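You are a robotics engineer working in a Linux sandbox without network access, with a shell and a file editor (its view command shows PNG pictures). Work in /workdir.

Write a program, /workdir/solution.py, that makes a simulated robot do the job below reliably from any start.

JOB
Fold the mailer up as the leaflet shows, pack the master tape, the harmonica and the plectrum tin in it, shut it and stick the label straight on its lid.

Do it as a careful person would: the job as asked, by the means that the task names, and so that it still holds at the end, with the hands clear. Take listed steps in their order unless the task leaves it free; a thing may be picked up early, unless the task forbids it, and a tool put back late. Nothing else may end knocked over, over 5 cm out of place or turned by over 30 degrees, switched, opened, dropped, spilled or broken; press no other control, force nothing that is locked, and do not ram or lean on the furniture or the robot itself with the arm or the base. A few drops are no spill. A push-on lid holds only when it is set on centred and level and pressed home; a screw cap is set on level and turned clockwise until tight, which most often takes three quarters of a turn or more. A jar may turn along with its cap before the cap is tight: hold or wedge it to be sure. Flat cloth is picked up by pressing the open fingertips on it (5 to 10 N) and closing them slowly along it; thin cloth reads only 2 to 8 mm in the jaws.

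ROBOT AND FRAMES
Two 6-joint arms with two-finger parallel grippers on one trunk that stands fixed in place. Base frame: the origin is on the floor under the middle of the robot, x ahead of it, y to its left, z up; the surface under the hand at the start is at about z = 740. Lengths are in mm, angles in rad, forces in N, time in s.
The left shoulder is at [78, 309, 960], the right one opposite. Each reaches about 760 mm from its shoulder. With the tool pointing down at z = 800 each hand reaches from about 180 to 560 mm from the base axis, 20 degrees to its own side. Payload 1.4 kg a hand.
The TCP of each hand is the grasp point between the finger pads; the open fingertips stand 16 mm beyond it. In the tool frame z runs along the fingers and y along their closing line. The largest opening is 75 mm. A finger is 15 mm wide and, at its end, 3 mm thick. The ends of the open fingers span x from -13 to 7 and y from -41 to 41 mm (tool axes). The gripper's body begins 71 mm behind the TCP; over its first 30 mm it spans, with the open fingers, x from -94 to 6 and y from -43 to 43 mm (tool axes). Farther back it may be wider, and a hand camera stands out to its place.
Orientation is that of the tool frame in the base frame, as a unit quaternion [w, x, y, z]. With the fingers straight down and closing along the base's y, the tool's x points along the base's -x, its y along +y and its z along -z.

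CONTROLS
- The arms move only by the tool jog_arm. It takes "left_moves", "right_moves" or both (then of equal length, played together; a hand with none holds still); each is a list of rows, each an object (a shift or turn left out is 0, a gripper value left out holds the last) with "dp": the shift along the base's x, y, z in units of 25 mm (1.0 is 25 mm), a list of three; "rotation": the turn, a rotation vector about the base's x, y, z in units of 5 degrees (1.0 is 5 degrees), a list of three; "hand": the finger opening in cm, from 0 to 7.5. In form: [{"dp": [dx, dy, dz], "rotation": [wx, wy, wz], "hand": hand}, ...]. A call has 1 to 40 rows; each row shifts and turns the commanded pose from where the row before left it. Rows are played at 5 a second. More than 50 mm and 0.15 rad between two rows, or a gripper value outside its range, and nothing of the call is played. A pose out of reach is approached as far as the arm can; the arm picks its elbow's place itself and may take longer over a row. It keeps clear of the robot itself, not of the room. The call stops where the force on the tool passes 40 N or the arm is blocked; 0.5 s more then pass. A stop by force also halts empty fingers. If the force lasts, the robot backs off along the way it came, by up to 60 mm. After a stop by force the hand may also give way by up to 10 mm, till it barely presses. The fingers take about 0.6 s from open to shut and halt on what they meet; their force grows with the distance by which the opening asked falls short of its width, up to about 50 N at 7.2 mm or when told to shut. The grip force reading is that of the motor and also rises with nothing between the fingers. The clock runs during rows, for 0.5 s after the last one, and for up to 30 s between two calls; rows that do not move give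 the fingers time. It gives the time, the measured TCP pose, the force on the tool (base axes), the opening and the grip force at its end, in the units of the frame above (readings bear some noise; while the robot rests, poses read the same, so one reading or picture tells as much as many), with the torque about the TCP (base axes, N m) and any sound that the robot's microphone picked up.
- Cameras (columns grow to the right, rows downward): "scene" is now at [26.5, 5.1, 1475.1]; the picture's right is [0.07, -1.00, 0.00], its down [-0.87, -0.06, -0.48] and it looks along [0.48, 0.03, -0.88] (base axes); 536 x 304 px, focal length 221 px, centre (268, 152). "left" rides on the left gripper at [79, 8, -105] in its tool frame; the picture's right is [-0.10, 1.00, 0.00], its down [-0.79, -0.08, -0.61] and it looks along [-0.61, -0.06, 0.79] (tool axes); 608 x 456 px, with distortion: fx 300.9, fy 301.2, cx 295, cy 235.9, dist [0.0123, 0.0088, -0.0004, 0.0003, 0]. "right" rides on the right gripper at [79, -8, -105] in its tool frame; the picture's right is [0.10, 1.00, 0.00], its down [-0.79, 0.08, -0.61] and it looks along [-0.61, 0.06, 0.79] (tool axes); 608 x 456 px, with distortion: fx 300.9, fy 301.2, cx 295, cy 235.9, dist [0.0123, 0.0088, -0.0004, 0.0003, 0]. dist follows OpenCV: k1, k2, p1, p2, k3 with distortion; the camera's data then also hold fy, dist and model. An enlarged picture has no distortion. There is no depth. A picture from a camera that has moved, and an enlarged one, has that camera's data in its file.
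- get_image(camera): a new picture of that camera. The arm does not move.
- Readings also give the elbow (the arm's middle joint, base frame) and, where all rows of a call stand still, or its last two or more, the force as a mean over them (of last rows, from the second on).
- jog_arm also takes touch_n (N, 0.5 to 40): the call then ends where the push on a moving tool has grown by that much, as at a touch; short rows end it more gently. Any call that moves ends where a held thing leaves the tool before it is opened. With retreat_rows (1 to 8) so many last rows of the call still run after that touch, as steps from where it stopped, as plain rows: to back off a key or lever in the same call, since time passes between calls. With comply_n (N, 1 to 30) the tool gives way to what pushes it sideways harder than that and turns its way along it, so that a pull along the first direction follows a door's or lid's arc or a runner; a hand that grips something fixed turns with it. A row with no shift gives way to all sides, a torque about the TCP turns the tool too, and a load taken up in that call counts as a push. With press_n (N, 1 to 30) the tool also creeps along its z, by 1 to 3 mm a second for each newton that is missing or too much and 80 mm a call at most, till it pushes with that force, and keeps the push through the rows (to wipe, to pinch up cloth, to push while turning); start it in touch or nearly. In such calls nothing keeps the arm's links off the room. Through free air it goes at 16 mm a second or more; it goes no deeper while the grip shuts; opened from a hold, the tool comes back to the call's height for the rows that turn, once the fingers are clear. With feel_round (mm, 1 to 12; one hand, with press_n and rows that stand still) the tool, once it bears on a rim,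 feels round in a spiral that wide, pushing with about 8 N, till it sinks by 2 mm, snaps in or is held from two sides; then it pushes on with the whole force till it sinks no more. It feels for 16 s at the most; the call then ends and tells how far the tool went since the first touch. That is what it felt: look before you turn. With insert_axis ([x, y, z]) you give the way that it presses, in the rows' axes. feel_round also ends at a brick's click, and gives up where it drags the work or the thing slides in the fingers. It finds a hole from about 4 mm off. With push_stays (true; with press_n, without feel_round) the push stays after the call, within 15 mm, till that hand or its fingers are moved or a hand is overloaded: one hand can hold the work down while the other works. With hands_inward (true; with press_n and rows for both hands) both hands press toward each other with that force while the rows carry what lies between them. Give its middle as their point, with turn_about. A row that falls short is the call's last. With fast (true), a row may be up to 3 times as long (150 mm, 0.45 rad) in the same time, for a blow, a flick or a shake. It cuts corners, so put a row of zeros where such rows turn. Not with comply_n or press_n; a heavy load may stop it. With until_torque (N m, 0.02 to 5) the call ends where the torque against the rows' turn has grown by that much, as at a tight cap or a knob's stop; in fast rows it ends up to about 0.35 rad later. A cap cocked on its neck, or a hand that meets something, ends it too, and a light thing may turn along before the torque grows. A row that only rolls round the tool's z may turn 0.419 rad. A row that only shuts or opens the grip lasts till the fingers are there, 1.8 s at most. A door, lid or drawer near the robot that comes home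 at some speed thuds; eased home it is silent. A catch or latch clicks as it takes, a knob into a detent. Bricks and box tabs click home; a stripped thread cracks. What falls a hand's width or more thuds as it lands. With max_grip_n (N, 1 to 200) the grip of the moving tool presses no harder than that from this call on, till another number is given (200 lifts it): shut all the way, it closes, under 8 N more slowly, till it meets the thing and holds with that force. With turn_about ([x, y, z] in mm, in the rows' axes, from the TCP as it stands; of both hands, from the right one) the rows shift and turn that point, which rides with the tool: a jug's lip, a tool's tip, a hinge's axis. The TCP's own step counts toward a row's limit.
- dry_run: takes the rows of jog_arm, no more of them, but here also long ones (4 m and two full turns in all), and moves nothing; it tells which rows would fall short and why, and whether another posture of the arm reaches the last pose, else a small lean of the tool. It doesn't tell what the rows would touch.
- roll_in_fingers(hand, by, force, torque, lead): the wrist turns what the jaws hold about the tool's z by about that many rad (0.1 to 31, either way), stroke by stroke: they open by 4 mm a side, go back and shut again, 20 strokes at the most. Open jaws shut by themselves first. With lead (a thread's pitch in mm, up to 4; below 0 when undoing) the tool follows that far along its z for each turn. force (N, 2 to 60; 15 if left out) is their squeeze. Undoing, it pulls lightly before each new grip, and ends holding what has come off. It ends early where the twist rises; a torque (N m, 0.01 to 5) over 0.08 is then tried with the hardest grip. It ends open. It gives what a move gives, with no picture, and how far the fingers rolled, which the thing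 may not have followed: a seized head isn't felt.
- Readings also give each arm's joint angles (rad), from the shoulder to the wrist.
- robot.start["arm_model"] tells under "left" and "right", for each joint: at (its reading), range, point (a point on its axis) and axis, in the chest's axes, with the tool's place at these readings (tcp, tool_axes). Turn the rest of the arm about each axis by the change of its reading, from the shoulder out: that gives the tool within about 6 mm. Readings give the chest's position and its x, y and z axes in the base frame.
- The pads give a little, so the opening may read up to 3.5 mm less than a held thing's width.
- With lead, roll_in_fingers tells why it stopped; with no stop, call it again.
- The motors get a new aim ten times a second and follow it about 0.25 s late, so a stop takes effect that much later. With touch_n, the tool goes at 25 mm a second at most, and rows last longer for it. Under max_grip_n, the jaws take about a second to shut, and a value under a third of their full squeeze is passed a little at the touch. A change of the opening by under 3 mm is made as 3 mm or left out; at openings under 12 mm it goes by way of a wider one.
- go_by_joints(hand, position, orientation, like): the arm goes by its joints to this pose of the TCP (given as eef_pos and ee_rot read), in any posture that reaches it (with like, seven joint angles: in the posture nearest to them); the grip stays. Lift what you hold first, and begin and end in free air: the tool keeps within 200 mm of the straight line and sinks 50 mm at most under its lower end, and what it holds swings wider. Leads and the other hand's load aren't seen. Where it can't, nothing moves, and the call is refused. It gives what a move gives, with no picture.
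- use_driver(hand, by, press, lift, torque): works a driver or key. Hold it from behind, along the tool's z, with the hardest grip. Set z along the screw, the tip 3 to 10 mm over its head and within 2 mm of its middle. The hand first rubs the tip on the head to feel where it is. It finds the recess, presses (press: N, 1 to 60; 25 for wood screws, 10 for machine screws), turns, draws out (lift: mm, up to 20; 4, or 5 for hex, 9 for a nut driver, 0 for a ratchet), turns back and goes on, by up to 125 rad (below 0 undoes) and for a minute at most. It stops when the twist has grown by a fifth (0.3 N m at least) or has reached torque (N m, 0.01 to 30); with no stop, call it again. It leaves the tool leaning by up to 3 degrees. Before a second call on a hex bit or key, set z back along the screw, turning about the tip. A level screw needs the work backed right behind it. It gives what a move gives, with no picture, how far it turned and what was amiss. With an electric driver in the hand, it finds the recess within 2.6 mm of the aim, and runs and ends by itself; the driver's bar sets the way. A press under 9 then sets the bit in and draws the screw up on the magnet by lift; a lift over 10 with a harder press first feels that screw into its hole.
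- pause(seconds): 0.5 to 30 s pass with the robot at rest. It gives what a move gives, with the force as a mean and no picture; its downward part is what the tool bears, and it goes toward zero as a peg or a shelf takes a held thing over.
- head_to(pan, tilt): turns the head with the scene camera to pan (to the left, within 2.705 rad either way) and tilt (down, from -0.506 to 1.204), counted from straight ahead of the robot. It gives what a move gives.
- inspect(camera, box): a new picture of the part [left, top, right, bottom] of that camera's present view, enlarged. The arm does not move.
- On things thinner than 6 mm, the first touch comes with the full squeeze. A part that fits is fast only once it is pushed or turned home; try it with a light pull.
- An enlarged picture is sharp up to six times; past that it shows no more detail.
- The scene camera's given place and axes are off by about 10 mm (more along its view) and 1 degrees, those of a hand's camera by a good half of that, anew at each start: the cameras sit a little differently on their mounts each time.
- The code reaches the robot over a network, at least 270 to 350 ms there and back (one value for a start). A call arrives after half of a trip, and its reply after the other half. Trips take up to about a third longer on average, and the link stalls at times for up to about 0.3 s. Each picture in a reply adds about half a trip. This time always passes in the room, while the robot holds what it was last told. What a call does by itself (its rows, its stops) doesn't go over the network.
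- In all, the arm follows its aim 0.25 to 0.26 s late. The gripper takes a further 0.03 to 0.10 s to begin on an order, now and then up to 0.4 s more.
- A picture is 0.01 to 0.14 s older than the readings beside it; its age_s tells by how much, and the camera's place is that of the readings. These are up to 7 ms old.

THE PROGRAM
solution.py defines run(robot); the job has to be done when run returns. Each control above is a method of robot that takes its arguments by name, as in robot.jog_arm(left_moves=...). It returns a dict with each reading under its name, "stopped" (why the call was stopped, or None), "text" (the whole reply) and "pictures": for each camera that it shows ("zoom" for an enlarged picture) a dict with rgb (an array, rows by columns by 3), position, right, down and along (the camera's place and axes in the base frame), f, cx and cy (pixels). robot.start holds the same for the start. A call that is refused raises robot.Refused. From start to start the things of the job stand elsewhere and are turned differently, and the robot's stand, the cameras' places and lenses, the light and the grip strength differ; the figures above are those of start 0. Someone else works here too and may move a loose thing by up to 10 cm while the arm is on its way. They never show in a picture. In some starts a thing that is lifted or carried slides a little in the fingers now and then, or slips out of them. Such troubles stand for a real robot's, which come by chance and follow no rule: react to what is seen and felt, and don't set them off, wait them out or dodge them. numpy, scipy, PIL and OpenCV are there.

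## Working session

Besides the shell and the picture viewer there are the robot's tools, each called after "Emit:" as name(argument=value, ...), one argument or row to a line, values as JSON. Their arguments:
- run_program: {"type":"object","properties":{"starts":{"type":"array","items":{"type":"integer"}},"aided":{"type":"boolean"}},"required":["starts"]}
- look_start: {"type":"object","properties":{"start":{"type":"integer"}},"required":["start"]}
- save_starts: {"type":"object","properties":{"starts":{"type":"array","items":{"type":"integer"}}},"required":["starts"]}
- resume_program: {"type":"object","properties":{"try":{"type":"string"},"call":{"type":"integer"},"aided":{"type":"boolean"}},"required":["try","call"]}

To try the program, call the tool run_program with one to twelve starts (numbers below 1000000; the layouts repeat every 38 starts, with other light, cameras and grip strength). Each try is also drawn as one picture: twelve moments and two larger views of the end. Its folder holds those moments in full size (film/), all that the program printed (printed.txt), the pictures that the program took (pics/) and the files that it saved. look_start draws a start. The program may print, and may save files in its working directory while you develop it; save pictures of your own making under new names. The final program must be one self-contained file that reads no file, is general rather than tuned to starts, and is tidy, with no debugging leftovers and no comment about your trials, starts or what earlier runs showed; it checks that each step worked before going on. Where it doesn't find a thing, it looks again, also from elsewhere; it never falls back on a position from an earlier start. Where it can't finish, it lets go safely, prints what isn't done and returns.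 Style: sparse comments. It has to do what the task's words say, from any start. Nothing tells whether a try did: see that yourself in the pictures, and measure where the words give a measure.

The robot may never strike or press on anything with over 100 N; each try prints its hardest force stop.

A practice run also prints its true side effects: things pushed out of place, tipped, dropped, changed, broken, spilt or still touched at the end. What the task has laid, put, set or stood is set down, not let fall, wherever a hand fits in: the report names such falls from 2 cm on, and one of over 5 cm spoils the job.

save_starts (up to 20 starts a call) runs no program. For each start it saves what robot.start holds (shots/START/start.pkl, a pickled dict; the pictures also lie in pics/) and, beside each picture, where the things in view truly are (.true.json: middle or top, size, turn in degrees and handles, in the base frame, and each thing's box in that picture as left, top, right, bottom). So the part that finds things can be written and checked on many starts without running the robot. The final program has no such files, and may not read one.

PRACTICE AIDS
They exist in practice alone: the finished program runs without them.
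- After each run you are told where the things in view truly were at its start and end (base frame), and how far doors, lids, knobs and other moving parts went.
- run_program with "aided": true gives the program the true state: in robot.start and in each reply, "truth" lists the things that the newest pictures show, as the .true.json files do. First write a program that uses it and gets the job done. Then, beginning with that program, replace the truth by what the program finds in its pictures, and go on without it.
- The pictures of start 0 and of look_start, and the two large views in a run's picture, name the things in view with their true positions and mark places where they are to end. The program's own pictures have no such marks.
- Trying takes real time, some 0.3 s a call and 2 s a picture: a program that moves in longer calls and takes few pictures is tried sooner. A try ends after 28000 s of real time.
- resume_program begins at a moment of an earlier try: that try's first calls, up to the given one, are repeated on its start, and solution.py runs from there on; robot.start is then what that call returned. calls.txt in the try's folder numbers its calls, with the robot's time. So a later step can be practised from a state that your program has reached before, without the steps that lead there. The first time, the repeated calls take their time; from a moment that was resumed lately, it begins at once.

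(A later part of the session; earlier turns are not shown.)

View /workdir/runs/088_start129/film.png

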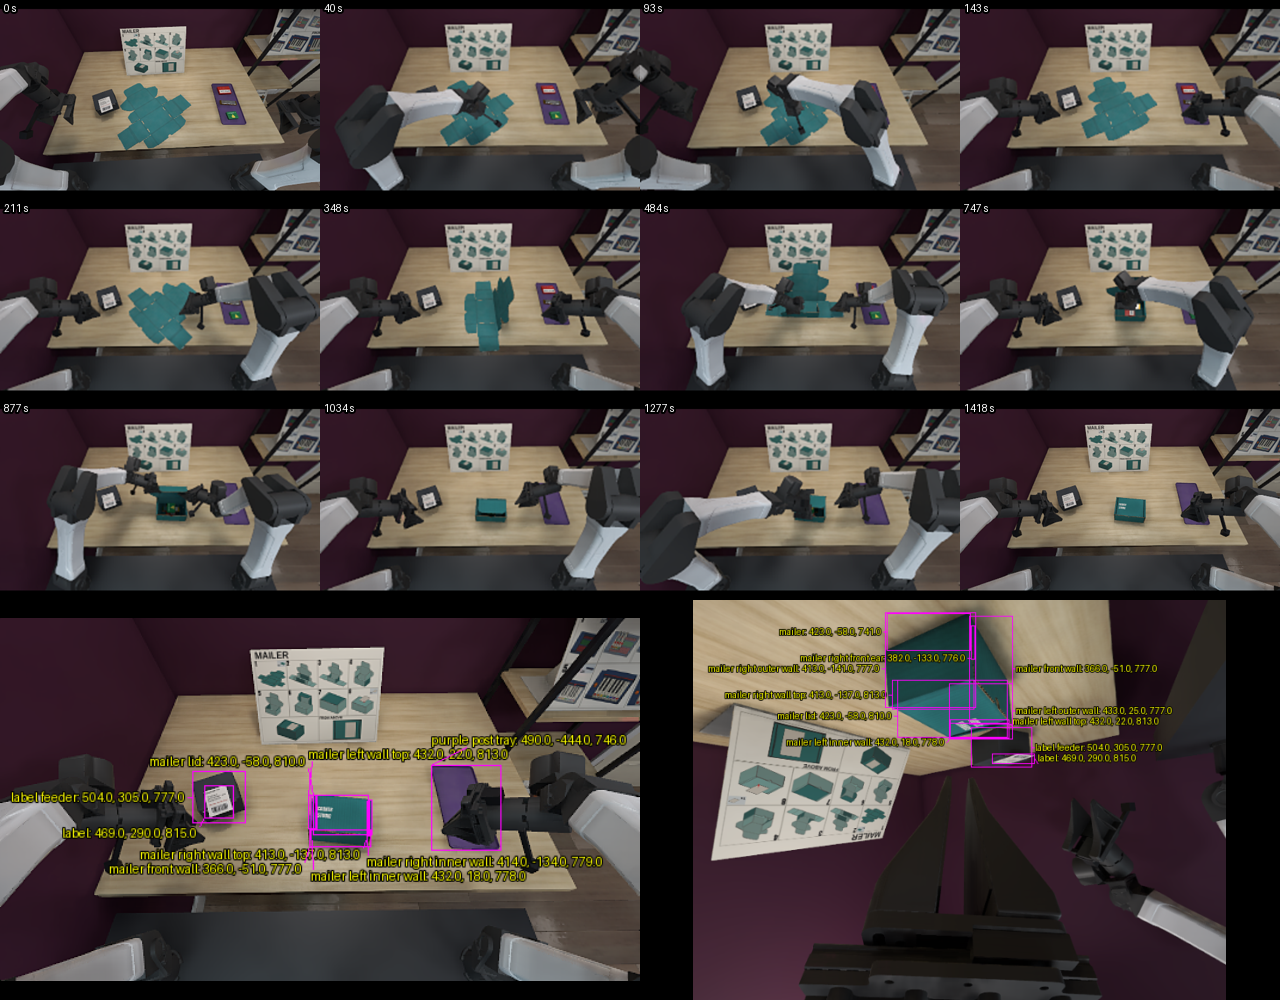

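```bash
cd /workdir && cmp final.py bak7/final.py; python3 build.py && cp final.py solution.py && mkdir -p bak8 && cp kin.py model.py arm.py rig.py geo.py see.py room.py plan.py cal.py task.py lid.py pack.py label.py job.py build.py final.py bak8/ && wc -l final.py && python3 -m pyflakes final.py 2>&1 | head; grep -n -E "truth|log\(|# dev|open\(|pickle|DRAW|LAST" final.py; diff bak7/final.py final.py | grep '^[<>]' | wc -l; grep -n "#" final.py | head; awk 'length>150' final.py | wc -l; python3 p3.py 2 8 | cut -c1-200
```

```text
twice: set()
unused: []
unread attributes: {'__class__'}
lines 2296 long 0 max 144 []
2296 final.py
python3.13: No module named pyflakes
216:        r, g, b = np.moveaxis(np.log(self.smooth + 6), -1, 0)
1169:    light, x = np.log(view.smooth.mean(-1) + 6), np.zeros(6)
2183:def reopen(rig, m):
2196:        reopen(rig, m)
182
22:# Geometry and kinematics
118:# The mailer and pictures of it
331:# Arms
758:# Finding things
935:# Planning
1129:# Calibrating and keeping track of the mailer
1303:# Walls
1598:# Lid
1726:# Packing
1856:# Label
0
2 408,151,179 r25 | 408,31,179 r25 | 430,77,-91 r25 | 420,-75,-92 r25 | 418,-53,-97 r25 | label r9 8s
8 (r19 p7) | ASIDE[   0. -130.] r10 | 408,51,179 r25 | 408,-9,179 r25 | 430,-3,-91 r25 | 420,-115,-92 r25 | 418,-53,-97 r25 | label r10 10s
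```

Emit:
run_program(
  starts=[138,139,140,141,142,143,144,145,146,147,148,149],
)

```text
start 138: the program ran to its end; ended at 1041 s after 476 calls; force stops 0; side effects: none; picture: runs/089_start138/film.png
truly, at the start (base frame, mm): mailer middle [470.0, -16.0, 741.0], turned 125.0 degrees; master tape middle [350.0, -380.0, 752.0], turned -75.0 degrees; mailer inside top [466.0, -18.0, 743.0], turned 125.0 degrees; harmonica middle [444.0, -359.0, 753.0], turned -82.0 degrees; plectrum tin middle [529.0, -341.0, 752.0], turned -72.0 degrees; label middle [469.0, 353.0, 815.0], turned -83.0 degrees; mailer left lid wing middle [377.0, -201.0, 741.0], turned to 0.0 degrees (shut 90.0, open 0.0); mailer tuck flap middle [249.0, -170.0, 741.0], turned to -0.0 degrees (shut 90.0, open 0.0); label feeder middle [506.0, 357.0, 777.0], turned -83.0 degrees; mailer lid middle [320.0, -120.0, 741.0], turned to -0.0 degrees (shut 90.0, open 0.0); mailer left back ear middle [456.0, -154.0, 741.0], turned to 0.0 degrees (shut 90.0, open 0.0); mailer back wall middle [394.0, -68.0, 741.0], turned to -0.0 degrees (shut 90.0, open 0.0); purple post tray middle [436.0, -361.0, 746.0], turned -78.0 degrees; mailer right lid wing middle [264.0, -40.0, 741.0], turned to 0.0 degrees (shut 90.0, open 0.0); mailer right inner wall middle [357.0, 145.0, 741.0], turned to 0.0 degrees (shut 90.0, open 0.0); mailer right back ear middle [335.0, 19.0, 741.0], turned to 0.0 degrees (shut 90.0, open 0.0)
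truly, at the end (base frame, mm): mailer middle [419.0, -43.0, 741.0], turned -92.0 degrees; label middle [421.0, -63.0, 812.0], turned -92.0 degrees; mailer right wall top middle [416.0, -123.0, 813.0], turned to 79.0 degrees (shut 90.0, open 0.0); mailer right front ear middle [384.0, -122.0, 776.0], turned to 89.9 degrees (shut 90.0, open 0.0); mailer right outer wall middle [416.0, -126.0, 777.0], turned to 89.7 degrees (shut 90.0, open 0.0); purple post tray middle [424.0, -362.0, 746.0], turned -78.0 degrees; mailer right inner wall middle [416.0, -119.0, 779.0], turned to 100.3 degrees (shut 90.0, open 0.0); mailer right lid wing middle [418.0, -110.0, 784.0], turned to 99.8 degrees (shut 90.0, open 0.0); label feeder middle [506.0, 357.0, 777.0], turned -83.0 degrees; mailer left wall top middle [421.0, 37.0, 813.0], turned to 82.5 degrees (shut 90.0, open 0.0); mailer lid middle [419.0, -43.0, 810.0], turned to 91.4 degrees (shut 90.0, open 0.0); mailer front wall middle [362.0, -41.0, 777.0], turned to 89.4 degrees (shut 90.0, open 0.0); mailer tuck flap middle [365.0, -41.0, 776.0], turned to 88.2 degrees (shut 90.0, open 0.0); mailer left front ear middle [389.0, 38.0, 776.0], turned to 89.5 degrees (shut 90.0, open 0.0); mailer left outer wall middle [421.0, 41.0, 777.0], turned to 89.7 degrees (shut 90.0, open 0.0); mailer left inner wall middle [421.0, 34.0, 778.0], turned to 96.9 degrees (shut 90.0, open 0.0)
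truly, parts that move: mailer left lid wing turns from 90 (shut) to 0 (open) degrees: 0 at the start, -0.4 to 169.9 on the way, 98.8 at the end; mailer tuck flap turns from 90 (shut) to 0 (open) degrees: -0 at the start, -1.3 to 114.4 on the way, 88.2 at the end; mailer lid turns from 90 (shut) to 0 (open) degrees: -0 at the start, -9.5 to 91.5 on the way, 91.4 at the end; mailer left back ear turns from 90 (shut) to 0 (open) degrees: 0 at the start, -13.1 to 154 on the way, 89.5 at the end; mailer back wall turns from 90 (shut) to 0 (open) degrees: -0 at the start, -0 to 141.4 on the way, 91 at the end; mailer right lid wing turns from 90 (shut) to 0 (open) degrees: 0 at the start, 0 to 171.8 on the way, 99.8 at the end; mailer right inner wall turns from 90 (shut) to 0 (open) degrees: 0 at the start, -0.1 to 114.8 on the way, 100.3 at the end; mailer right back ear turns from 90 (shut) to 0 (open) degrees: 0 at the start, -13.1 to 153.8 on the way, 89.5 at the end
The mailer is folded, packed, shut and labelled.

start 139: the program ran to its end; ended at 1170 s after 523 calls; force stops 0; side effects: none; picture: runs/089_start139/film.png
truly, at the start (base frame, mm): mailer middle [444.0, -116.0, 741.0], turned -64.0 degrees; master tape middle [445.0, -422.0, 752.0], turned -80.0 degrees; mailer inside top [448.0, -114.0, 743.0], turned -64.0 degrees; harmonica middle [540.0, -410.0, 753.0], turned -87.0 degrees; plectrum tin middle [627.0, -399.0, 752.0], turned -77.0 degrees; label middle [519.0, 221.0, 815.0], turned -96.0 degrees; mailer left front ear middle [316.0, -62.0, 741.0], turned to -0.0 degrees (shut 90.0, open 0.0); mailer left inner wall middle [357.0, 60.0, 741.0], turned to 0.0 degrees (shut 90.0, open 0.0); mailer left wall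 top middle [374.0, 26.0, 741.0], turned to 0.0 degrees (shut 90.0, open 0.0); mailer left outer wall middle [392.0, -9.0, 741.0], turned to -0.0 degrees (shut 90.0, open 0.0); mailer front wall middle [362.0, -157.0, 741.0], turned to 0.0 degrees (shut 90.0, open 0.0); mailer left back ear middle [479.0, 18.0, 741.0], turned to 0.0 degrees (shut 90.0, open 0.0); mailer back wall middle [527.0, -75.0, 741.0], turned to -0.0 degrees (shut 90.0, open 0.0); mailer right front ear middle [409.0, -250.0, 741.0], turned to -0.0 degrees (shut 90.0, open 0.0); mailer left lid wing middle [564.0, 53.0, 741.0], turned to 0.0 degrees (shut 90.0, open 0.0); mailer right outer wall middle [497.0, -223.0, 741.0], turned to -0.0 degrees (shut 90.0, open 0.0)
truly, at the end (base frame, mm): mailer middle [384.0, -82.0, 741.0], turned -97.0 degrees; label middle [388.0, -103.0, 812.0], turned -97.0 degrees; mailer right wall top middle [374.0, -162.0, 813.0], turned to 80.2 degrees (shut 90.0, open 0.0); mailer right front ear middle [343.0, -158.0, 776.0], turned to 90.0 degrees (shut 90.0, open 0.0); mailer right outer wall middle [374.0, -165.0, 777.0], turned to 89.7 degrees (shut 90.0, open 0.0); mailer right inner wall middle [374.0, -158.0, 779.0], turned to 99.1 degrees (shut 90.0, open 0.0); mailer right lid wing middle [377.0, -149.0, 784.0], turned to 100.3 degrees (shut 90.0, open 0.0); mailer lid middle [384.0, -82.0, 810.0], turned to 91.4 degrees (shut 90.0, open 0.0); mailer front wall middle [327.0, -75.0, 777.0], turned to 89.4 degrees (shut 90.0, open 0.0); mailer tuck flap middle [330.0, -76.0, 776.0], turned to 88.2 degrees (shut 90.0, open 0.0); mailer back wall middle [439.0, -89.0, 777.0], turned to 91.0 degrees (shut 90.0, open 0.0); mailer left wall top middle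 [393.0, -2.0, 813.0], turned to 82.6 degrees (shut 90.0, open 0.0); label feeder middle [557.0, 217.0, 777.0], turned -96.0 degrees; mailer left front ear middle [362.0, 1.0, 776.0], turned to 89.5 degrees (shut 90.0, open 0.0); mailer left lid wing middle [394.0, -14.0, 784.0], turned to 97.8 degrees (shut 90.0, open 0.0); mailer left outer wall middle [394.0, 1.0, 777.0], turned to 89.7 degrees (shut 90.0, open 0.0)
truly, parts that move: mailer left front ear turns from 90 (shut) to 0 (open) degrees: -0 at the start, -12.5 to 170.7 on the way, 89.5 at the end; mailer left inner wall turns from 90 (shut) to 0 (open) degrees: 0 at the start, -0.1 to 107.1 on the way, 96.7 at the end; mailer left wall top turns from 90 (shut) to 0 (open) degrees: 0 at the start, 0 to 92.3 on the way, 82.6 at the end; mailer left outer wall turns from 90 (shut) to 0 (open) degrees: -0 at the start, -0 to 89.9 on the way, 89.7 at the end; mailer front wall turns from 90 (shut) to 0 (open) degrees: 0 at the start, 0 to 141.2 on the way, 89.4 at the end; mailer left back ear turns from 90 (shut) to 0 (open) degrees: 0 at the start, -14.3 to 158.8 on the way, 89.5 at the end; mailer back wall turns from 90 (shut) to 0 (open) degrees: -0 at the start, -0.1 to 142 on the way, 91 at the end; mailer right front ear turns from 90 (shut) to 0 (open) degrees: -0 at the start, -12.5 to 165.5 on the way, 90 at the end
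Trouble: stopped in row 6 (right hand): the held thing left the tool; the commanded pose is now the measured one
The mailer is folded, packed, shut and labelled.

start 140: the program ran to its end; ended at 1119 s after 513 calls; force stops 0; side effects: none; picture: runs/089_start140/film.png
truly, at the start (base frame, mm): mailer middle [449.0, 102.0, 741.0], turned -87.0 degrees; master tape middle [437.0, -327.0, 752.0], turned -77.0 degrees; mailer inside top [453.0, 102.0, 743.0], turned -87.0 degrees; harmonica middle [531.0, -309.0, 753.0], turned -84.0 degrees; plectrum tin middle [617.0, -293.0, 752.0], turned -74.0 degrees; label middle [536.0, 427.0, 815.0], turned -93.0 degrees; mailer right front ear middle [364.0, -8.0, 741.0], turned to -0.0 degrees (shut 90.0, open 0.0); mailer right inner wall middle [460.0, -94.0, 741.0], turned to 0.0 degrees (shut 90.0, open 0.0); mailer right wall top middle [458.0, -55.0, 741.0], turned to 0.0 degrees (shut 90.0, open 0.0); mailer right outer wall middle [456.0, -17.0, 741.0], turned to -0.0 degrees (shut 90.0, open 0.0); mailer front wall middle [358.0, 97.0, 741.0], turned to 0.0 degrees (shut 90.0, open 0.0); mailer left front ear middle [354.0, 202.0, 741.0], turned to -0.0 degrees (shut 90.0, open 0.0); mailer right back ear middle [545.0, 2.0, 741.0], turned to 0.0 degrees (shut 90.0, open 0.0); purple post tray middle [523.0, -311.0, 746.0], turned -80.0 degrees; mailer left outer wall middle [443.0, 221.0, 741.0], turned to -0.0 degrees (shut 90.0, open 0.0); mailer left wall top middle [441.0, 260.0, 741.0], turned to 0.0 degrees (shut 90.0, open 0.0)
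truly, at the end (base frame, mm): mailer middle [427.0, -59.0, 741.0], turned -94.0 degrees; label middle [427.0, -81.0, 812.0], turned -94.0 degrees; mailer right wall top middle [421.0, -139.0, 813.0], turned to 81.0 degrees (shut 90.0, open 0.0); mailer right front ear middle [389.0, -136.0, 776.0], turned to 89.9 degrees (shut 90.0, open 0.0); mailer right outer wall middle [421.0, -142.0, 777.0], turned to 89.7 degrees (shut 90.0, open 0.0); mailer right inner wall middle [421.0, -135.0, 779.0], turned to 98.3 degrees (shut 90.0, open 0.0); mailer right lid wing middle [424.0, -128.0, 784.0], turned to 95.9 degrees (shut 90.0, open 0.0); mailer front wall middle [370.0, -55.0, 777.0], turned to 89.4 degrees (shut 90.0, open 0.0); mailer lid middle [427.0, -59.0, 810.0], turned to 91.4 degrees (shut 90.0, open 0.0); mailer tuck flap middle [373.0, -55.0, 776.0], turned to 88.2 degrees (shut 90.0, open 0.0); purple post tray middle [505.0, -315.0, 746.0], turned -80.0 degrees; mailer left wall top middle [433.0, 21.0, 813.0], turned to 83.7 degrees (shut 90.0, open 0.0); mailer left front ear middle [402.0, 23.0, 776.0], turned to 89.5 degrees (shut 90.0, open 0.0); mailer back wall middle [483.0, -63.0, 777.0], turned to 91.0 degrees (shut 90.0, open 0.0); mailer left outer wall middle [433.0, 24.0, 777.0], turned to 89.6 degrees (shut 90.0, open 0.0); mailer left inner wall middle [433.0, 17.0, 778.0], turned to 95.7 degrees (shut 90.0, open 0.0)
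truly, parts that move: mailer right front ear turns from 90 (shut) to 0 (open) degrees: -0 at the start, -17.3 to 167.7 on the way, 89.9 at the end; mailer right inner wall turns from 90 (shut) to 0 (open) degrees: 0 at the start, 0 to 112.9 on the way, 98.3 at the end; mailer right wall top turns from 90 (shut) to 0 (open) degrees: 0 at the start, -0.1 to 82.3 on the way, 81 at the end; mailer right outer wall turns from 90 (shut) to 0 (open) degrees: -0 at the start, -0 to 90.4 on the way, 89.7 at the end; mailer front wall turns from 90 (shut) to 0 (open) degrees: 0 at the start, 0 to 142.8 on the way, 89.4 at the end; mailer left front ear turns from 90 (shut) to 0 (open) degrees: -0 at the start, -17.3 to 166.8 on the way, 89.5 at the end; mailer right back ear turns from 90 (shut) to 0 (open) degrees: 0 at the start, -9.6 to 150 on the way, 89.5 at the end; mailer left outer wall turns from 90 (shut) to 0 (open) degrees: -0 at the start, -0 to 89.9 on the way, 89.6 at the end
Trouble: the tray is not back in its place
The mailer is folded, packed, shut and labelled.

start 141: the program ran to its end; ended at 1098 s after 490 calls; force stops 0; side effects: none; picture: runs/089_start141/film.png
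truly, at the start (base frame, mm): mailer middle [345.0, -1.0, 741.0], turned -125.0 degrees; master tape middle [295.0, -419.0, 752.0], turned -65.0 degrees; mailer inside top [349.0, -3.0, 743.0], turned -125.0 degrees; harmonica middle [384.0, -383.0, 753.0], turned -72.0 degrees; plectrum tin middle [464.0, -350.0, 752.0], turned -62.0 degrees; label middle [374.0, 335.0, 815.0], turned -93.0 degrees; mailer front wall middle [270.0, 51.0, 741.0], turned to 0.0 degrees (shut 90.0, open 0.0); mailer right front ear middle [211.0, -36.0, 741.0], turned to -0.0 degrees (shut 90.0, open 0.0); mailer right outer wall middle [278.0, -99.0, 741.0], turned to -0.0 degrees (shut 90.0, open 0.0); mailer left front ear middle [331.0, 137.0, 741.0], turned to -0.0 degrees (shut 90.0, open 0.0); mailer right wall top middle [255.0, -131.0, 741.0], turned to 0.0 degrees (shut 90.0, open 0.0); mailer left outer wall middle [413.0, 97.0, 741.0], turned to -0.0 degrees (shut 90.0, open 0.0); mailer back wall middle [421.0, -54.0, 741.0], turned to -0.0 degrees (shut 90.0, open 0.0); mailer right back ear middle [360.0, -139.0, 741.0], turned to 0.0 degrees (shut 90.0, open 0.0); mailer right inner wall middle [234.0, -162.0, 741.0], turned to 0.0 degrees (shut 90.0, open 0.0); mailer left wall top middle [435.0, 129.0, 741.0], turned to 0.0 degrees (shut 90.0, open 0.0)
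truly, at the end (base frame, mm): mailer middle [402.0, -22.0, 741.0], turned -90.0 degrees; label middle [408.0, -43.0, 812.0], turned -90.0 degrees; label feeder middle [412.0, 333.0, 777.0], turned -93.0 degrees; mailer right wall top middle [401.0, -103.0, 813.0], turned to 81.4 degrees (shut 90.0, open 0.0); mailer right front ear middle [370.0, -102.0, 776.0], turned to 89.9 degrees (shut 90.0, open 0.0); mailer right outer wall middle [401.0, -106.0, 777.0], turned to 89.7 degrees (shut 90.0, open 0.0); mailer right inner wall middle [401.0, -99.0, 779.0], turned to 98.0 degrees (shut 90.0, open 0.0); mailer right lid wing middle [403.0, -90.0, 784.0], turned to 98.6 degrees (shut 90.0, open 0.0); purple post tray middle [376.0, -386.0, 746.0], turned -68.0 degrees; mailer lid middle [402.0, -22.0, 810.0], turned to 91.4 degrees (shut 90.0, open 0.0); mailer left wall top middle [403.0, 58.0, 813.0], turned to 83.9 degrees (shut 90.0, open 0.0); mailer front wall middle [345.0, -22.0, 777.0], turned to 89.4 degrees (shut 90.0, open 0.0); mailer tuck flap middle [348.0, -22.0, 776.0], turned to 88.2 degrees (shut 90.0, open 0.0); mailer left front ear middle [371.0, 58.0, 776.0], turned to 89.5 degrees (shut 90.0, open 0.0); mailer left outer wall middle [403.0, 61.0, 777.0], turned to 89.6 degrees (shut 90.0, open 0.0); mailer left inner wall middle [403.0, 54.0, 778.0], turned to 95.5 degrees (shut 90.0, open 0.0)
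truly, parts that move: mailer front wall turns from 90 (shut) to 0 (open) degrees: 0 at the start, 0 to 142.4 on the way, 89.4 at the end; mailer right front ear turns from 90 (shut) to 0 (open) degrees: -0 at the start, -15.8 to 168.5 on the way, 89.9 at the end; mailer right outer wall turns from 90 (shut) to 0 (open) degrees: -0 at the start, -0 to 90.4 on the way, 89.7 at the end; mailer left front ear turns from 90 (shut) to 0 (open) degrees: -0 at the start, -15.8 to 170.3 on the way, 89.5 at the end; mailer right wall top turns from 90 (shut) to 0 (open) degrees: 0 at the start, 0 to 82.8 on the way, 81.4 at the end; mailer left outer wall turns from 90 (shut) to 0 (open) degrees: -0 at the start, -0 to 90 on the way, 89.6 at the end; mailer back wall turns from 90 (shut) to 0 (open) degrees: -0 at the start, -0 to 140.6 on the way, 91 at the end; mailer right back ear turns from 90 (shut) to 0 (open) degrees: 0 at the start, -11.4 to 148.9 on the way, 89.5 at the end
The mailer is folded, packed, shut and labelled.

start 142: the program ran to its end; ended at 1209 s after 550 calls; force stops 0; side effects: none; picture: runs/089_start142/film.png
truly, at the start (base frame, mm): mailer middle [395.0, 85.0, 741.0], turned -55.0 degrees; master tape middle [292.0, -160.0, 752.0], turned -155.0 degrees; mailer inside top [399.0, 88.0, 743.0], turned -55.0 degrees; harmonica middle [328.0, -249.0, 753.0], turned -162.0 degrees; plectrum tin middle [360.0, -330.0, 752.0], turned -152.0 degrees; label middle [437.0, 447.0, 815.0], turned -92.0 degrees; mailer left outer wall middle [326.0, 183.0, 741.0], turned to -0.0 degrees (shut 90.0, open 0.0); mailer left wall top middle [304.0, 214.0, 741.0], turned to 0.0 degrees (shut 90.0, open 0.0); mailer left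 back ear middle [408.0, 224.0, 741.0], turned to 0.0 degrees (shut 90.0, open 0.0); mailer left inner wall middle [282.0, 245.0, 741.0], turned to 0.0 degrees (shut 90.0, open 0.0); mailer left front ear middle [261.0, 119.0, 741.0], turned to -0.0 degrees (shut 90.0, open 0.0); mailer back wall middle [470.0, 139.0, 741.0], turned to -0.0 degrees (shut 90.0, open 0.0); mailer front wall middle [321.0, 32.0, 741.0], turned to 0.0 degrees (shut 90.0, open 0.0); mailer left lid wing middle [487.0, 271.0, 741.0], turned to 0.0 degrees (shut 90.0, open 0.0); mailer lid middle [544.0, 191.0, 741.0], turned to -0.0 degrees (shut 90.0, open 0.0); mailer right front ear middle [382.0, -53.0, 741.0], turned to -0.0 degrees (shut 90.0, open 0.0)
truly, at the end (base frame, mm): mailer middle [402.0, 24.0, 741.0], turned -92.0 degrees; label middle [403.0, 3.0, 812.0], turned -93.0 degrees; purple post tray middle [325.0, -241.0, 746.0], turned -159.0 degrees; mailer left wall top middle [406.0, 104.0, 813.0], turned to 81.2 degrees (shut 90.0, open 0.0); mailer left front ear middle [374.0, 105.0, 776.0], turned to 89.5 degrees (shut 90.0, open 0.0); mailer left outer wall middle [406.0, 107.0, 777.0], turned to 89.7 degrees (shut 90.0, open 0.0); mailer left inner wall middle [405.0, 100.0, 779.0], turned to 98.1 degrees (shut 90.0, open 0.0); mailer left lid wing middle [407.0, 92.0, 784.0], turned to 98.8 degrees (shut 90.0, open 0.0); mailer right wall top middle [399.0, -56.0, 813.0], turned to 79.1 degrees (shut 90.0, open 0.0); mailer front wall middle [345.0, 26.0, 777.0], turned to 89.4 degrees (shut 90.0, open 0.0); mailer lid middle [403.0, 24.0, 810.0], turned to 91.5 degrees (shut 90.0, open 0.0); mailer tuck flap middle [348.0, 26.0, 776.0], turned to 88.1 degrees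 (shut 90.0, open 0.0); mailer right front ear middle [367.0, -55.0, 776.0], turned to 89.5 degrees (shut 90.0, open 0.0); mailer right outer wall middle [399.0, -59.0, 777.0], turned to 89.7 degrees (shut 90.0, open 0.0); mailer right inner wall middle [399.0, -52.0, 779.0], turned to 100.2 degrees (shut 90.0, open 0.0); mailer right lid wing middle [401.0, -43.0, 784.0], turned to 100.3 degrees (shut 90.0, open 0.0)
truly, parts that move: mailer left outer wall turns from 90 (shut) to 0 (open) degrees: -0 at the start, -0.1 to 89.9 on the way, 89.7 at the end; mailer left wall top turns from 90 (shut) to 0 (open) degrees: 0 at the start, 0 to 95.3 on the way, 81.2 at the end; mailer left back ear turns from 90 (shut) to 0 (open) degrees: 0 at the start, -12.7 to 165.3 on the way, 89.5 at the end; mailer left inner wall turns from 90 (shut) to 0 (open) degrees: 0 at the start, -0.1 to 108.2 on the way, 98.1 at the end; mailer left front ear turns from 90 (shut) to 0 (open) degrees: -0 at the start, -12.4 to 168.1 on the way, 89.5 at the end; mailer back wall turns from 90 (shut) to 0 (open) degrees: -0 at the start, -0.1 to 141.2 on the way, 90.9 at the end; mailer front wall turns from 90 (shut) to 0 (open) degrees: 0 at the start, 0 to 141.1 on the way, 89.4 at the end; mailer left lid wing turns from 90 (shut) to 0 (open) degrees: 0 at the start, -0.9 to 170.1 on the way, 98.8 at the end
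The mailer is folded, packed, shut and labelled.

start 143: the program ran to its end; ended at 1162 s after 520 calls; force stops 0; side effects: none; picture: runs/089_start143/film.png
truly, at the start (base frame, mm): mailer middle [426.0, -42.0, 741.0], turned -70.0 degrees; master tape middle [573.0, -466.0, 752.0], turned 69.0 degrees; mailer inside top [430.0, -40.0, 743.0], turned -70.0 degrees; harmonica middle [485.0, -427.0, 753.0], turned 62.0 degrees; plectrum tin middle [406.0, -391.0, 752.0], turned 72.0 degrees; label middle [482.0, 281.0, 815.0], turned -96.0 degrees; mailer left front ear middle [305.0, 26.0, 741.0], turned to -0.0 degrees (shut 90.0, open 0.0); mailer left outer wall middle [385.0, 70.0, 741.0], turned to -0.0 degrees (shut 90.0, open 0.0); mailer left wall top middle [372.0, 107.0, 741.0], turned to 0.0 degrees (shut 90.0, open 0.0); mailer left inner wall middle [359.0, 142.0, 741.0], turned to 0.0 degrees (shut 90.0, open 0.0); mailer front wall middle [340.0, -73.0, 741.0], turned to 0.0 degrees (shut 90.0, open 0.0); mailer left back ear middle [475.0, 88.0, 741.0], turned to 0.0 degrees (shut 90.0, open 0.0); mailer right front ear middle [377.0, -172.0, 741.0], turned to -0.0 degrees (shut 90.0, open 0.0); mailer back wall middle [513.0, -10.0, 741.0], turned to -0.0 degrees (shut 90.0, open 0.0); purple post tray middle [493.0, -430.0, 746.0], turned 66.0 degrees; mailer right outer wall middle [467.0, -153.0, 741.0], turned to -0.0 degrees (shut 90.0, open 0.0)
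truly, at the end (base frame, mm): mailer middle [409.0, -69.0, 741.0], turned -93.0 degrees; label middle [409.0, -92.0, 812.0], turned -93.0 degrees; mailer right wall top middle [405.0, -149.0, 813.0], turned to 79.7 degrees (shut 90.0, open 0.0); mailer right front ear middle [374.0, -148.0, 776.0], turned to 89.8 degrees (shut 90.0, open 0.0); mailer right outer wall middle [405.0, -152.0, 777.0], turned to 89.7 degrees (shut 90.0, open 0.0); mailer right inner wall middle [405.0, -145.0, 779.0], turned to 99.7 degrees (shut 90.0, open 0.0); mailer right lid wing middle [408.0, -136.0, 784.0], turned to 100.4 degrees (shut 90.0, open 0.0); mailer lid middle [409.0, -69.0, 810.0], turned to 91.4 degrees (shut 90.0, open 0.0); mailer front wall middle [352.0, -67.0, 777.0], turned to 89.4 degrees (shut 90.0, open 0.0); mailer tuck flap middle [355.0, -67.0, 776.0], turned to 88.2 degrees (shut 90.0, open 0.0); label feeder middle [520.0, 276.0, 777.0], turned -96.0 degrees; mailer left wall top middle [412.0, 11.0, 813.0], turned to 81.1 degrees (shut 90.0, open 0.0); mailer left front ear middle [381.0, 12.0, 776.0], turned to 89.5 degrees (shut 90.0, open 0.0); mailer back wall middle [464.0, -71.0, 777.0], turned to 91.0 degrees (shut 90.0, open 0.0); purple post tray middle [488.0, -426.0, 746.0], turned 66.0 degrees; mailer left outer wall middle [412.0, 14.0, 777.0], turned to 89.7 degrees (shut 90.0, open 0.0)
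truly, parts that move: mailer left front ear turns from 90 (shut) to 0 (open) degrees: -0 at the start, -1.9 to 169.9 on the way, 89.5 at the end; mailer left outer wall turns from 90 (shut) to 0 (open) degrees: -0 at the start, -0 to 90.1 on the way, 89.7 at the end; mailer left wall top turns from 90 (shut) to 0 (open) degrees: 0 at the start, -0.1 to 94.1 on the way, 81.1 at the end; mailer left inner wall turns from 90 (shut) to 0 (open) degrees: 0 at the start, -0.1 to 108.8 on the way, 98.2 at the end; mailer front wall turns from 90 (shut) to 0 (open) degrees: 0 at the start, 0 to 135.4 on the way, 89.4 at the end; mailer left back ear turns from 90 (shut) to 0 (open) degrees: 0 at the start, -13.2 to 155.2 on the way, 89.5 at the end; mailer right front ear turns from 90 (shut) to 0 (open) degrees: -0 at the start, -1.9 to 162 on the way, 89.8 at the end; mailer back wall turns from 90 (shut) to 0 (open) degrees: -0 at the start, -0 to 141.5 on the way, 91 at the end
The mailer is folded, packed, shut and labelled.

start 144: the program ran to its end; ended at 1103 s after 513 calls; force stops 0; side effects: none; picture: runs/089_start144/film.png
truly, at the start (base frame, mm): mailer middle [325.0, 42.0, 741.0], turned -77.0 degrees; master tape middle [462.0, -276.0, 752.0], turned 115.0 degrees; mailer inside top [329.0, 43.0, 743.0], turned -77.0 degrees; harmonica middle [373.0, -312.0, 753.0], turned 108.0 degrees; plectrum tin middle [293.0, -345.0, 752.0], turned 118.0 degrees; label middle [396.0, 359.0, 815.0], turned -120.0 degrees; mailer left outer wall middle [298.0, 158.0, 741.0], turned to -0.0 degrees (shut 90.0, open 0.0); mailer left back ear middle [389.0, 165.0, 741.0], turned to 0.0 degrees (shut 90.0, open 0.0); mailer back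 wall middle [415.0, 63.0, 741.0], turned to -0.0 degrees (shut 90.0, open 0.0); mailer left wall top middle [289.0, 195.0, 741.0], turned to 0.0 degrees (shut 90.0, open 0.0); mailer left front ear middle [213.0, 123.0, 741.0], turned to -0.0 degrees (shut 90.0, open 0.0); mailer front wall middle [236.0, 21.0, 741.0], turned to 0.0 degrees (shut 90.0, open 0.0); mailer left inner wall middle [280.0, 233.0, 741.0], turned to 0.0 degrees (shut 90.0, open 0.0); mailer right outer wall middle [352.0, -74.0, 741.0], turned to -0.0 degrees (shut 90.0, open 0.0); mailer right back ear middle [437.0, -40.0, 741.0], turned to 0.0 degrees (shut 90.0, open 0.0); mailer left lid wing middle [480.0, 179.0, 741.0], turned to 0.0 degrees (shut 90.0, open 0.0)
truly, at the end (base frame, mm): mailer middle [390.0, -37.0, 741.0], turned -96.0 degrees; label middle [391.0, -58.0, 812.0], turned -96.0 degrees; mailer right wall top middle [382.0, -116.0, 813.0], turned to 77.3 degrees (shut 90.0, open 0.0); purple post tray middle [378.0, -316.0, 746.0], turned 113.0 degrees; label feeder middle [429.0, 340.0, 777.0], turned -120.0 degrees; mailer right front ear middle [351.0, -113.0, 776.0], turned to 89.7 degrees (shut 90.0, open 0.0); mailer right outer wall middle [382.0, -120.0, 777.0], turned to 89.7 degrees (shut 90.0, open 0.0); mailer right inner wall middle [382.0, -113.0, 779.0], turned to 102.0 degrees (shut 90.0, open 0.0); mailer right lid wing middle [385.0, -105.0, 784.0], turned to 97.6 degrees (shut 90.0, open 0.0); mailer lid middle [391.0, -37.0, 810.0], turned to 91.5 degrees (shut 90.0, open 0.0); mailer left wall top middle [398.0, 43.0, 813.0], turned to 81.6 degrees (shut 90.0, open 0.0); mailer left front ear middle [367.0, 46.0, 776.0], turned to 89.5 degrees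 (shut 90.0, open 0.0); mailer front wall middle [334.0, -31.0, 777.0], turned to 89.4 degrees (shut 90.0, open 0.0); mailer tuck flap middle [337.0, -31.0, 776.0], turned to 88.1 degrees (shut 90.0, open 0.0); mailer left outer wall middle [399.0, 46.0, 777.0], turned to 89.7 degrees (shut 90.0, open 0.0); mailer left inner wall middle [398.0, 39.0, 779.0], turned to 97.7 degrees (shut 90.0, open 0.0)
truly, parts that move: mailer left outer wall turns from 90 (shut) to 0 (open) degrees: -0 at the start, -0 to 89.9 on the way, 89.7 at the end; mailer left back ear turns from 90 (shut) to 0 (open) degrees: 0 at the start, -14 to 164 on the way, 89.5 at the end; mailer back wall turns from 90 (shut) to 0 (open) degrees: -0 at the start, -0 to 141.9 on the way, 90.9 at the end; mailer left wall top turns from 90 (shut) to 0 (open) degrees: 0 at the start, -0.1 to 95.3 on the way, 81.6 at the end; mailer left front ear turns from 90 (shut) to 0 (open) degrees: -0 at the start, -13.8 to 165.8 on the way, 89.5 at the end; mailer front wall turns from 90 (shut) to 0 (open) degrees: 0 at the start, 0 to 141.8 on the way, 89.4 at the end; mailer left inner wall turns from 90 (shut) to 0 (open) degrees: 0 at the start, -0.1 to 109.3 on the way, 97.7 at the end; mailer right outer wall turns from 90 (shut) to 0 (open) degrees: -0 at the start, -0 to 90.4 on the way, 89.7 at the end
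The mailer is folded, packed, shut and labelled.

start 145: the program ran to its end; ended at 1098 s after 479 calls; force stops 0; side effects: none; picture: runs/089_start145/film.png
truly, at the start (base frame, mm): mailer middle [414.0, 131.0, 741.0], turned -123.0 degrees; master tape middle [511.0, -360.0, 752.0], turned 45.0 degrees; mailer inside top [417.0, 129.0, 743.0], turned -123.0 degrees; harmonica middle [448.0, -288.0, 753.0], turned 38.0 degrees; plectrum tin middle [390.0, -223.0, 752.0], turned 48.0 degrees; label middle [470.0, 446.0, 815.0], turned -105.0 degrees; label feeder middle [507.0, 436.0, 777.0], turned -105.0 degrees; mailer left front ear middle [395.0, 269.0, 741.0], turned to -0.0 degrees (shut 90.0, open 0.0); purple post tray middle [453.0, -294.0, 746.0], turned 42.0 degrees; mailer front wall middle [337.0, 181.0, 741.0], turned to 0.0 degrees (shut 90.0, open 0.0); mailer left inner wall middle [521.0, 296.0, 741.0], turned to 0.0 degrees (shut 90.0, open 0.0); mailer left outer wall middle [479.0, 231.0, 741.0], turned to -0.0 degrees (shut 90.0, open 0.0)
truly, at the end (base frame, mm): mailer middle [413.0, -38.0, 741.0], turned -92.0 degrees; label middle [414.0, -61.0, 812.0], turned -92.0 degrees; mailer right wall top middle [411.0, -118.0, 813.0], turned to 79.0 degrees (shut 90.0, open 0.0); mailer right front ear middle [379.0, -117.0, 776.0], turned to 89.8 degrees (shut 90.0, open 0.0); mailer right outer wall middle [411.0, -121.0, 777.0], turned to 89.7 degrees (shut 90.0, open 0.0); mailer right inner wall middle [411.0, -114.0, 779.0], turned to 100.3 degrees (shut 90.0, open 0.0); mailer right lid wing middle [413.0, -105.0, 784.0], turned to 100.2 degrees (shut 90.0, open 0.0); purple post tray middle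 [451.0, -295.0, 746.0], turned 42.0 degrees; mailer front wall middle [356.0, -36.0, 777.0], turned to 89.3 degrees (shut 90.0, open 0.0); mailer lid middle [414.0, -38.0, 810.0], turned to 91.4 degrees (shut 90.0, open 0.0); mailer tuck flap middle [359.0, -36.0, 776.0], turned to 88.2 degrees (shut 90.0, open 0.0); mailer left wall top middle [416.0, 42.0, 813.0], turned to 81.8 degrees (shut 90.0, open 0.0); mailer left front ear middle [384.0, 43.0, 776.0], turned to 89.5 degrees (shut 90.0, open 0.0); mailer left outer wall middle [416.0, 46.0, 777.0], turned to 89.7 degrees (shut 90.0, open 0.0); mailer left inner wall middle [415.0, 38.0, 779.0], turned to 97.5 degrees (shut 90.0, open 0.0); mailer left lid wing middle [417.0, 30.0, 784.0], turned to 99.6 degrees (shut 90.0, open 0.0)
truly, parts that move: mailer left front ear turns from 90 (shut) to 0 (open) degrees: -0 at the start, -18.4 to 165.6 on the way, 89.5 at the end; mailer front wall turns from 90 (shut) to 0 (open) degrees: 0 at the start, 0 to 143.2 on the way, 89.3 at the end; mailer left inner wall turns from 90 (shut) to 0 (open) degrees: 0 at the start, 0 to 109.3 on the way, 97.5 at the end; mailer left outer wall turns from 90 (shut) to 0 (open) degrees: -0 at the start, -0 to 89.9 on the way, 89.7 at the end; mailer right front ear turns from 90 (shut) to 0 (open) degrees: -0 at the start, -18.4 to 170.2 on the way, 89.8 at the end; mailer left wall top turns from 90 (shut) to 0 (open) degrees: 0 at the start, 0 to 98.4 on the way, 81.8 at the end; mailer right outer wall turns from 90 (shut) to 0 (open) degrees: -0 at the start, -0 to 90.4 on the way, 89.7 at the end; mailer back wall turns from 90 (shut) to 0 (open) degrees: -0 at the start, -0 to 140.5 on the way, 91 at the end
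The mailer is folded, packed, shut and labelled.

start 146: the program ran to its end; ended at 1082 s after 471 calls; force stops 0; side effects: none; picture: runs/089_start146/film.png
truly, at the start (base frame, mm): mailer middle [413.0, -90.0, 741.0], turned -94.0 degrees; master tape middle [357.0, -427.0, 752.0], turned -108.0 degrees; mailer inside top [417.0, -90.0, 743.0], turned -94.0 degrees; harmonica middle [447.0, -461.0, 753.0], turned -115.0 degrees; plectrum tin middle [529.0, -492.0, 752.0], turned -105.0 degrees; label middle [486.0, 245.0, 815.0], turned -98.0 degrees; label feeder middle [524.0, 240.0, 777.0], turned -98.0 degrees; purple post tray middle [440.0, -458.0, 746.0], turned -111.0 degrees; mailer left inner wall middle [425.0, 106.0, 741.0], turned to 0.0 degrees (shut 90.0, open 0.0); mailer left wall top middle [423.0, 68.0, 741.0], turned to 0.0 degrees (shut 90.0, open 0.0); mailer left front ear middle [329.0, 21.0, 741.0], turned to -0.0 degrees (shut 90.0, open 0.0); mailer left outer wall middle [421.0, 29.0, 741.0], turned to -0.0 degrees (shut 90.0, open 0.0); mailer right inner wall middle [401.0, -285.0, 741.0], turned to 0.0 degrees (shut 90.0, open 0.0)
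truly, at the end (base frame, mm): mailer middle [395.0, -74.0, 741.0], turned -92.0 degrees; label middle [392.0, -92.0, 812.0], turned -92.0 degrees; mailer right wall top middle [392.0, -154.0, 813.0], turned to 80.6 degrees (shut 90.0, open 0.0); mailer right front ear middle [360.0, -152.0, 776.0], turned to 89.9 degrees (shut 90.0, open 0.0); mailer right outer wall middle [392.0, -157.0, 777.0], turned to 89.7 degrees (shut 90.0, open 0.0); mailer right inner wall middle [392.0, -150.0, 779.0], turned to 98.7 degrees (shut 90.0, open 0.0); mailer right lid wing middle [394.0, -141.0, 784.0], turned to 100.4 degrees (shut 90.0, open 0.0); mailer lid middle [395.0, -74.0, 810.0], turned to 91.4 degrees (shut 90.0, open 0.0); mailer front wall middle [338.0, -71.0, 777.0], turned to 89.4 degrees (shut 90.0, open 0.0); mailer tuck flap middle [341.0, -72.0, 776.0], turned to 88.2 degrees (shut 90.0, open 0.0); label feeder middle [524.0, 240.0, 777.0], turned -98.0 degrees; mailer back wall middle [451.0, -76.0, 777.0], turned to 91.0 degrees (shut 90.0, open 0.0); mailer left wall top middle [398.0, 6.0, 813.0], turned to 84.5 degrees (shut 90.0, open 0.0); purple post tray middle [440.0, -458.0, 746.0], turned -111.0 degrees; mailer left front ear middle [367.0, 8.0, 776.0], turned to 89.5 degrees (shut 90.0, open 0.0); mailer left lid wing middle [400.0, -4.0, 784.0], turned to 94.0 degrees (shut 90.0, open 0.0)
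truly, parts that move: mailer left inner wall turns from 90 (shut) to 0 (open) degrees: 0 at the start, 0 to 109.2 on the way, 94.9 at the end; mailer left wall top turns from 90 (shut) to 0 (open) degrees: 0 at the start, 0 to 97.9 on the way, 84.5 at the end; mailer left front ear turns from 90 (shut) to 0 (open) degrees: -0 at the start, -4.1 to 165.4 on the way, 89.5 at the end; mailer left outer wall turns from 90 (shut) to 0 (open) degrees: -0 at the start, -0 to 89.9 on the way, 89.6 at the end; mailer right inner wall turns from 90 (shut) to 0 (open) degrees: 0 at the start, 0 to 109.5 on the way, 98.7 at the end; mailer right wall top turns from 90 (shut) to 0 (open) degrees: 0 at the start, -0.1 to 81.7 on the way, 80.6 at the end; mailer right front ear turns from 90 (shut) to 0 (open) degrees: -0 at the start, -4.1 to 167.7 on the way, 89.9 at the end; mailer right outer wall turns from 90 (shut) to 0 (open) degrees: -0 at the start, -0 to 90.4 on the way, 89.7 at the end
The mailer is folded, packed, shut and labelled.

start 147: the program ran to its end; ended at 1092 s after 479 calls; force stops 1, the hardest at 40 N; side effects: none; picture: runs/089_start147/film.png
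truly, at the start (base frame, mm): mailer middle [441.0, -100.0, 741.0], turned -97.0 degrees; master tape middle [599.0, -535.0, 752.0], turned 63.0 degrees; mailer inside top [445.0, -101.0, 743.0], turned -97.0 degrees; harmonica middle [516.0, -487.0, 753.0], turned 56.0 degrees; plectrum tin middle [441.0, -443.0, 752.0], turned 66.0 degrees; label middle [473.0, 244.0, 815.0], turned -89.0 degrees; label feeder middle [511.0, 245.0, 777.0], turned -89.0 degrees; mailer left inner wall middle [464.0, 94.0, 741.0], turned to 0.0 degrees (shut 90.0, open 0.0); purple post tray middle [523.0, -491.0, 746.0], turned 60.0 degrees; mailer left wall top middle [459.0, 56.0, 741.0], turned to 0.0 degrees (shut 90.0, open 0.0); mailer left front ear middle [363.0, 14.0, 741.0], turned to -0.0 degrees (shut 90.0, open 0.0); mailer left outer wall middle [455.0, 18.0, 741.0], turned to -0.0 degrees (shut 90.0, open 0.0); mailer right inner wall middle [419.0, -295.0, 741.0], turned to 0.0 degrees (shut 90.0, open 0.0)
truly, at the end (base frame, mm): mailer middle [375.0, -82.0, 741.0], turned -92.0 degrees; label middle [377.0, -100.0, 812.0], turned -92.0 degrees; mailer right wall top middle [373.0, -163.0, 813.0], turned to 80.2 degrees (shut 90.0, open 0.0); mailer right front ear middle [341.0, -162.0, 776.0], turned to 89.7 degrees (shut 90.0, open 0.0); mailer right outer wall middle [372.0, -166.0, 777.0], turned to 89.7 degrees (shut 90.0, open 0.0); mailer right inner wall middle [373.0, -159.0, 779.0], turned to 99.1 degrees (shut 90.0, open 0.0); mailer right lid wing middle [375.0, -150.0, 784.0], turned to 100.5 degrees (shut 90.0, open 0.0); mailer lid middle [375.0, -82.0, 810.0], turned to 91.5 degrees (shut 90.0, open 0.0); mailer front wall middle [318.0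, -81.0, 777.0], turned to 89.4 degrees (shut 90.0, open 0.0); mailer tuck flap middle [321.0, -81.0, 776.0], turned to 88.1 degrees (shut 90.0, open 0.0); label feeder middle [511.0, 245.0, 777.0], turned -89.0 degrees; mailer back wall middle [431.0, -84.0, 777.0], turned to 90.9 degrees (shut 90.0, open 0.0); mailer left wall top middle [377.0, -2.0, 813.0], turned to 82.0 degrees (shut 90.0, open 0.0); mailer left lid wing middle [379.0, -14.0, 784.0], turned to 97.6 degrees (shut 90.0, open 0.0); mailer left front ear middle [345.0, -1.0, 776.0], turned to 89.5 degrees (shut 90.0, open 0.0); mailer left inner wall middle [377.0, -6.0, 779.0], turned to 97.4 degrees (shut 90.0, open 0.0)
truly, parts that move: mailer left inner wall turns from 90 (shut) to 0 (open) degrees: 0 at the start, 0 to 109.5 on the way, 97.4 at the end; mailer left wall top turns from 90 (shut) to 0 (open) degrees: 0 at the start, 0 to 97.9 on the way, 82 at the end; mailer left front ear turns from 90 (shut) to 0 (open) degrees: -0 at the start, -3.9 to 163.4 on the way, 89.5 at the end; mailer left outer wall turns from 90 (shut) to 0 (open) degrees: -0 at the start, -0 to 90.3 on the way, 89.7 at the end; mailer right inner wall turns from 90 (shut) to 0 (open) degrees: 0 at the start, 0 to 111.3 on the way, 99.1 at the end; mailer right wall top turns from 90 (shut) to 0 (open) degrees: 0 at the start, -0.1 to 81.4 on the way, 80.2 at the end; mailer right front ear turns from 90 (shut) to 0 (open) degrees: -0 at the start, -3.9 to 162.7 on the way, 89.7 at the end; mailer right outer wall turns from 90 (shut) to 0 (open) degrees: -0 at the start, -0 to 90.4 on the way, 89.7 at the end
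The mailer is folded, packed, shut and labelled.

start 148: the program ran to its end; ended at 1204 s after 539 calls; force stops 0; side effects: none; picture: runs/089_start148/film.png
truly, at the start (base frame, mm): mailer middle [512.0, 21.0, 741.0], turned 25.0 degrees; master tape middle [477.0, -235.0, 752.0], turned -167.0 degrees; mailer inside top [510.0, 24.0, 743.0], turned 25.0 degrees; harmonica middle [493.0, -330.0, 753.0], turned -174.0 degrees; plectrum tin middle [507.0, -416.0, 752.0], turned -164.0 degrees; label middle [539.0, 405.0, 815.0], turned -88.0 degrees; purple post tray middle [491.0, -322.0, 746.0], turned -170.0 degrees; mailer left lid wing middle [346.0, 145.0, 741.0], turned to 0.0 degrees (shut 90.0, open 0.0); mailer left back ear middle [378.0, 59.0, 741.0], turned to 0.0 degrees (shut 90.0, open 0.0); mailer lid middle [435.0, 186.0, 741.0], turned to -0.0 degrees (shut 90.0, open 0.0); mailer left front ear middle [454.0, -106.0, 741.0], turned to -0.0 degrees (shut 90.0, open 0.0); mailer left wall top middle [368.0, -46.0, 741.0], turned to 0.0 degrees (shut 90.0, open 0.0); mailer back wall middle [473.0, 104.0, 741.0], turned to -0.0 degrees (shut 90.0, open 0.0); mailer left outer wall middle [404.0, -29.0, 741.0], turned to -0.0 degrees (shut 90.0, open 0.0); mailer left inner wall middle [334.0, -62.0, 741.0], turned to 0.0 degrees (shut 90.0, open 0.0); mailer tuck flap middle [399.0, 265.0, 741.0], turned to -0.0 degrees (shut 90.0, open 0.0)
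truly, at the end (base frame, mm): mailer middle [397.0, -58.0, 741.0], turned -97.0 degrees; label middle [393.0, -82.0, 812.0], turned -98.0 degrees; mailer right wall top middle [386.0, -137.0, 813.0], turned to 78.5 degrees (shut 90.0, open 0.0); mailer right front ear middle [355.0, -133.0, 776.0], turned to 89.5 degrees (shut 90.0, open 0.0); mailer right outer wall middle [386.0, -141.0, 777.0], turned to 89.7 degrees (shut 90.0, open 0.0); mailer right inner wall middle [387.0, -134.0, 779.0], turned to 100.8 degrees (shut 90.0, open 0.0); mailer right lid wing middle [390.0, -127.0, 784.0], turned to 96.6 degrees (shut 90.0, open 0.0); mailer lid middle [397.0, -58.0, 810.0], turned to 91.5 degrees (shut 90.0, open 0.0); mailer front wall middle [340.0, -51.0, 777.0], turned to 89.4 degrees (shut 90.0, open 0.0); mailer tuck flap middle [343.0, -51.0, 776.0], turned to 88.1 degrees (shut 90.0, open 0.0); purple post tray middle [496.0, -324.0, 746.0], turned -171.0 degrees; mailer left wall top middle [407.0, 22.0, 813.0], turned to 81.9 degrees (shut 90.0, open 0.0); mailer left front ear middle [376.0, 26.0, 776.0], turned to 89.5 degrees (shut 90.0, open 0.0); mailer back wall middle [452.0, -65.0, 777.0], turned to 90.9 degrees (shut 90.0, open 0.0); mailer left outer wall middle [407.0, 25.0, 777.0], turned to 89.7 degrees (shut 90.0, open 0.0); mailer left inner wall middle [406.0, 18.0, 779.0], turned to 97.4 degrees (shut 90.0, open 0.0)
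truly, parts that move: mailer left lid wing turns from 90 (shut) to 0 (open) degrees: 0 at the start, -1.4 to 169.8 on the way, 98.7 at the end; mailer left back ear turns from 90 (shut) to 0 (open) degrees: 0 at the start, -9.1 to 157.2 on the way, 89.5 at the end; mailer lid turns from 90 (shut) to 0 (open) degrees: -0 at the start, -7 to 91.5 on the way, 91.5 at the end; mailer left front ear turns from 90 (shut) to 0 (open) degrees: -0 at the start, -19.4 to 170.6 on the way, 89.5 at the end; mailer left wall top turns from 90 (shut) to 0 (open) degrees: 0 at the start, -0.1 to 93.4 on the way, 81.9 at the end; mailer back wall turns from 90 (shut) to 0 (open) degrees: -0 at the start, -0.1 to 139.5 on the way, 90.9 at the end; mailer left outer wall turns from 90 (shut) to 0 (open) degrees: -0 at the start, -0 to 90 on the way, 89.7 at the end; mailer left inner wall turns from 90 (shut) to 0 (open) degrees: 0 at the start, 0 to 110.1 on the way, 97.4 at the end
The mailer is folded, packed, shut and labelled.

start 149: the program ran to its end; ended at 1151 s after 521 calls; force stops 0; side effects: none; picture: runs/089_start149/film.png
truly, at the start (base frame, mm): mailer middle [383.0, -107.0, 741.0], turned -33.0 degrees; master tape middle [528.0, -432.0, 752.0], turned 111.0 degrees; mailer inside top [385.0, -104.0, 743.0], turned -33.0 degrees; harmonica middle [437.0, -461.0, 753.0], turned 104.0 degrees; plectrum tin middle [354.0, -487.0, 752.0], turned 114.0 degrees; label middle [439.0, 264.0, 815.0], turned -98.0 degrees; label feeder middle [477.0, 259.0, 777.0], turned -98.0 degrees; mailer left lid wing middle [399.0, 99.0, 741.0], turned to 0.0 degrees (shut 90.0, open 0.0); purple post tray middle [445.0, -458.0, 746.0], turned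 108.0 degrees; mailer tuck flap middle [529.0, 118.0, 741.0], turned to -0.0 degrees (shut 90.0, open 0.0); mailer left back ear middle [344.0, 26.0, 741.0], turned to 0.0 degrees (shut 90.0, open 0.0); mailer lid middle [482.0, 46.0, 741.0], turned to -0.0 degrees (shut 90.0, open 0.0); mailer left inner wall middle [218.0, 0.0, 741.0], turned to 0.0 degrees (shut 90.0, open 0.0); mailer left wall top middle [250.0, -21.0, 741.0], turned to 0.0 degrees (shut 90.0, open 0.0); mailer front wall middle [332.0, -184.0, 741.0], turned to 0.0 degrees (shut 90.0, open 0.0); mailer right front ear middle [421.0, -241.0, 741.0], turned to -0.0 degrees (shut 90.0, open 0.0)
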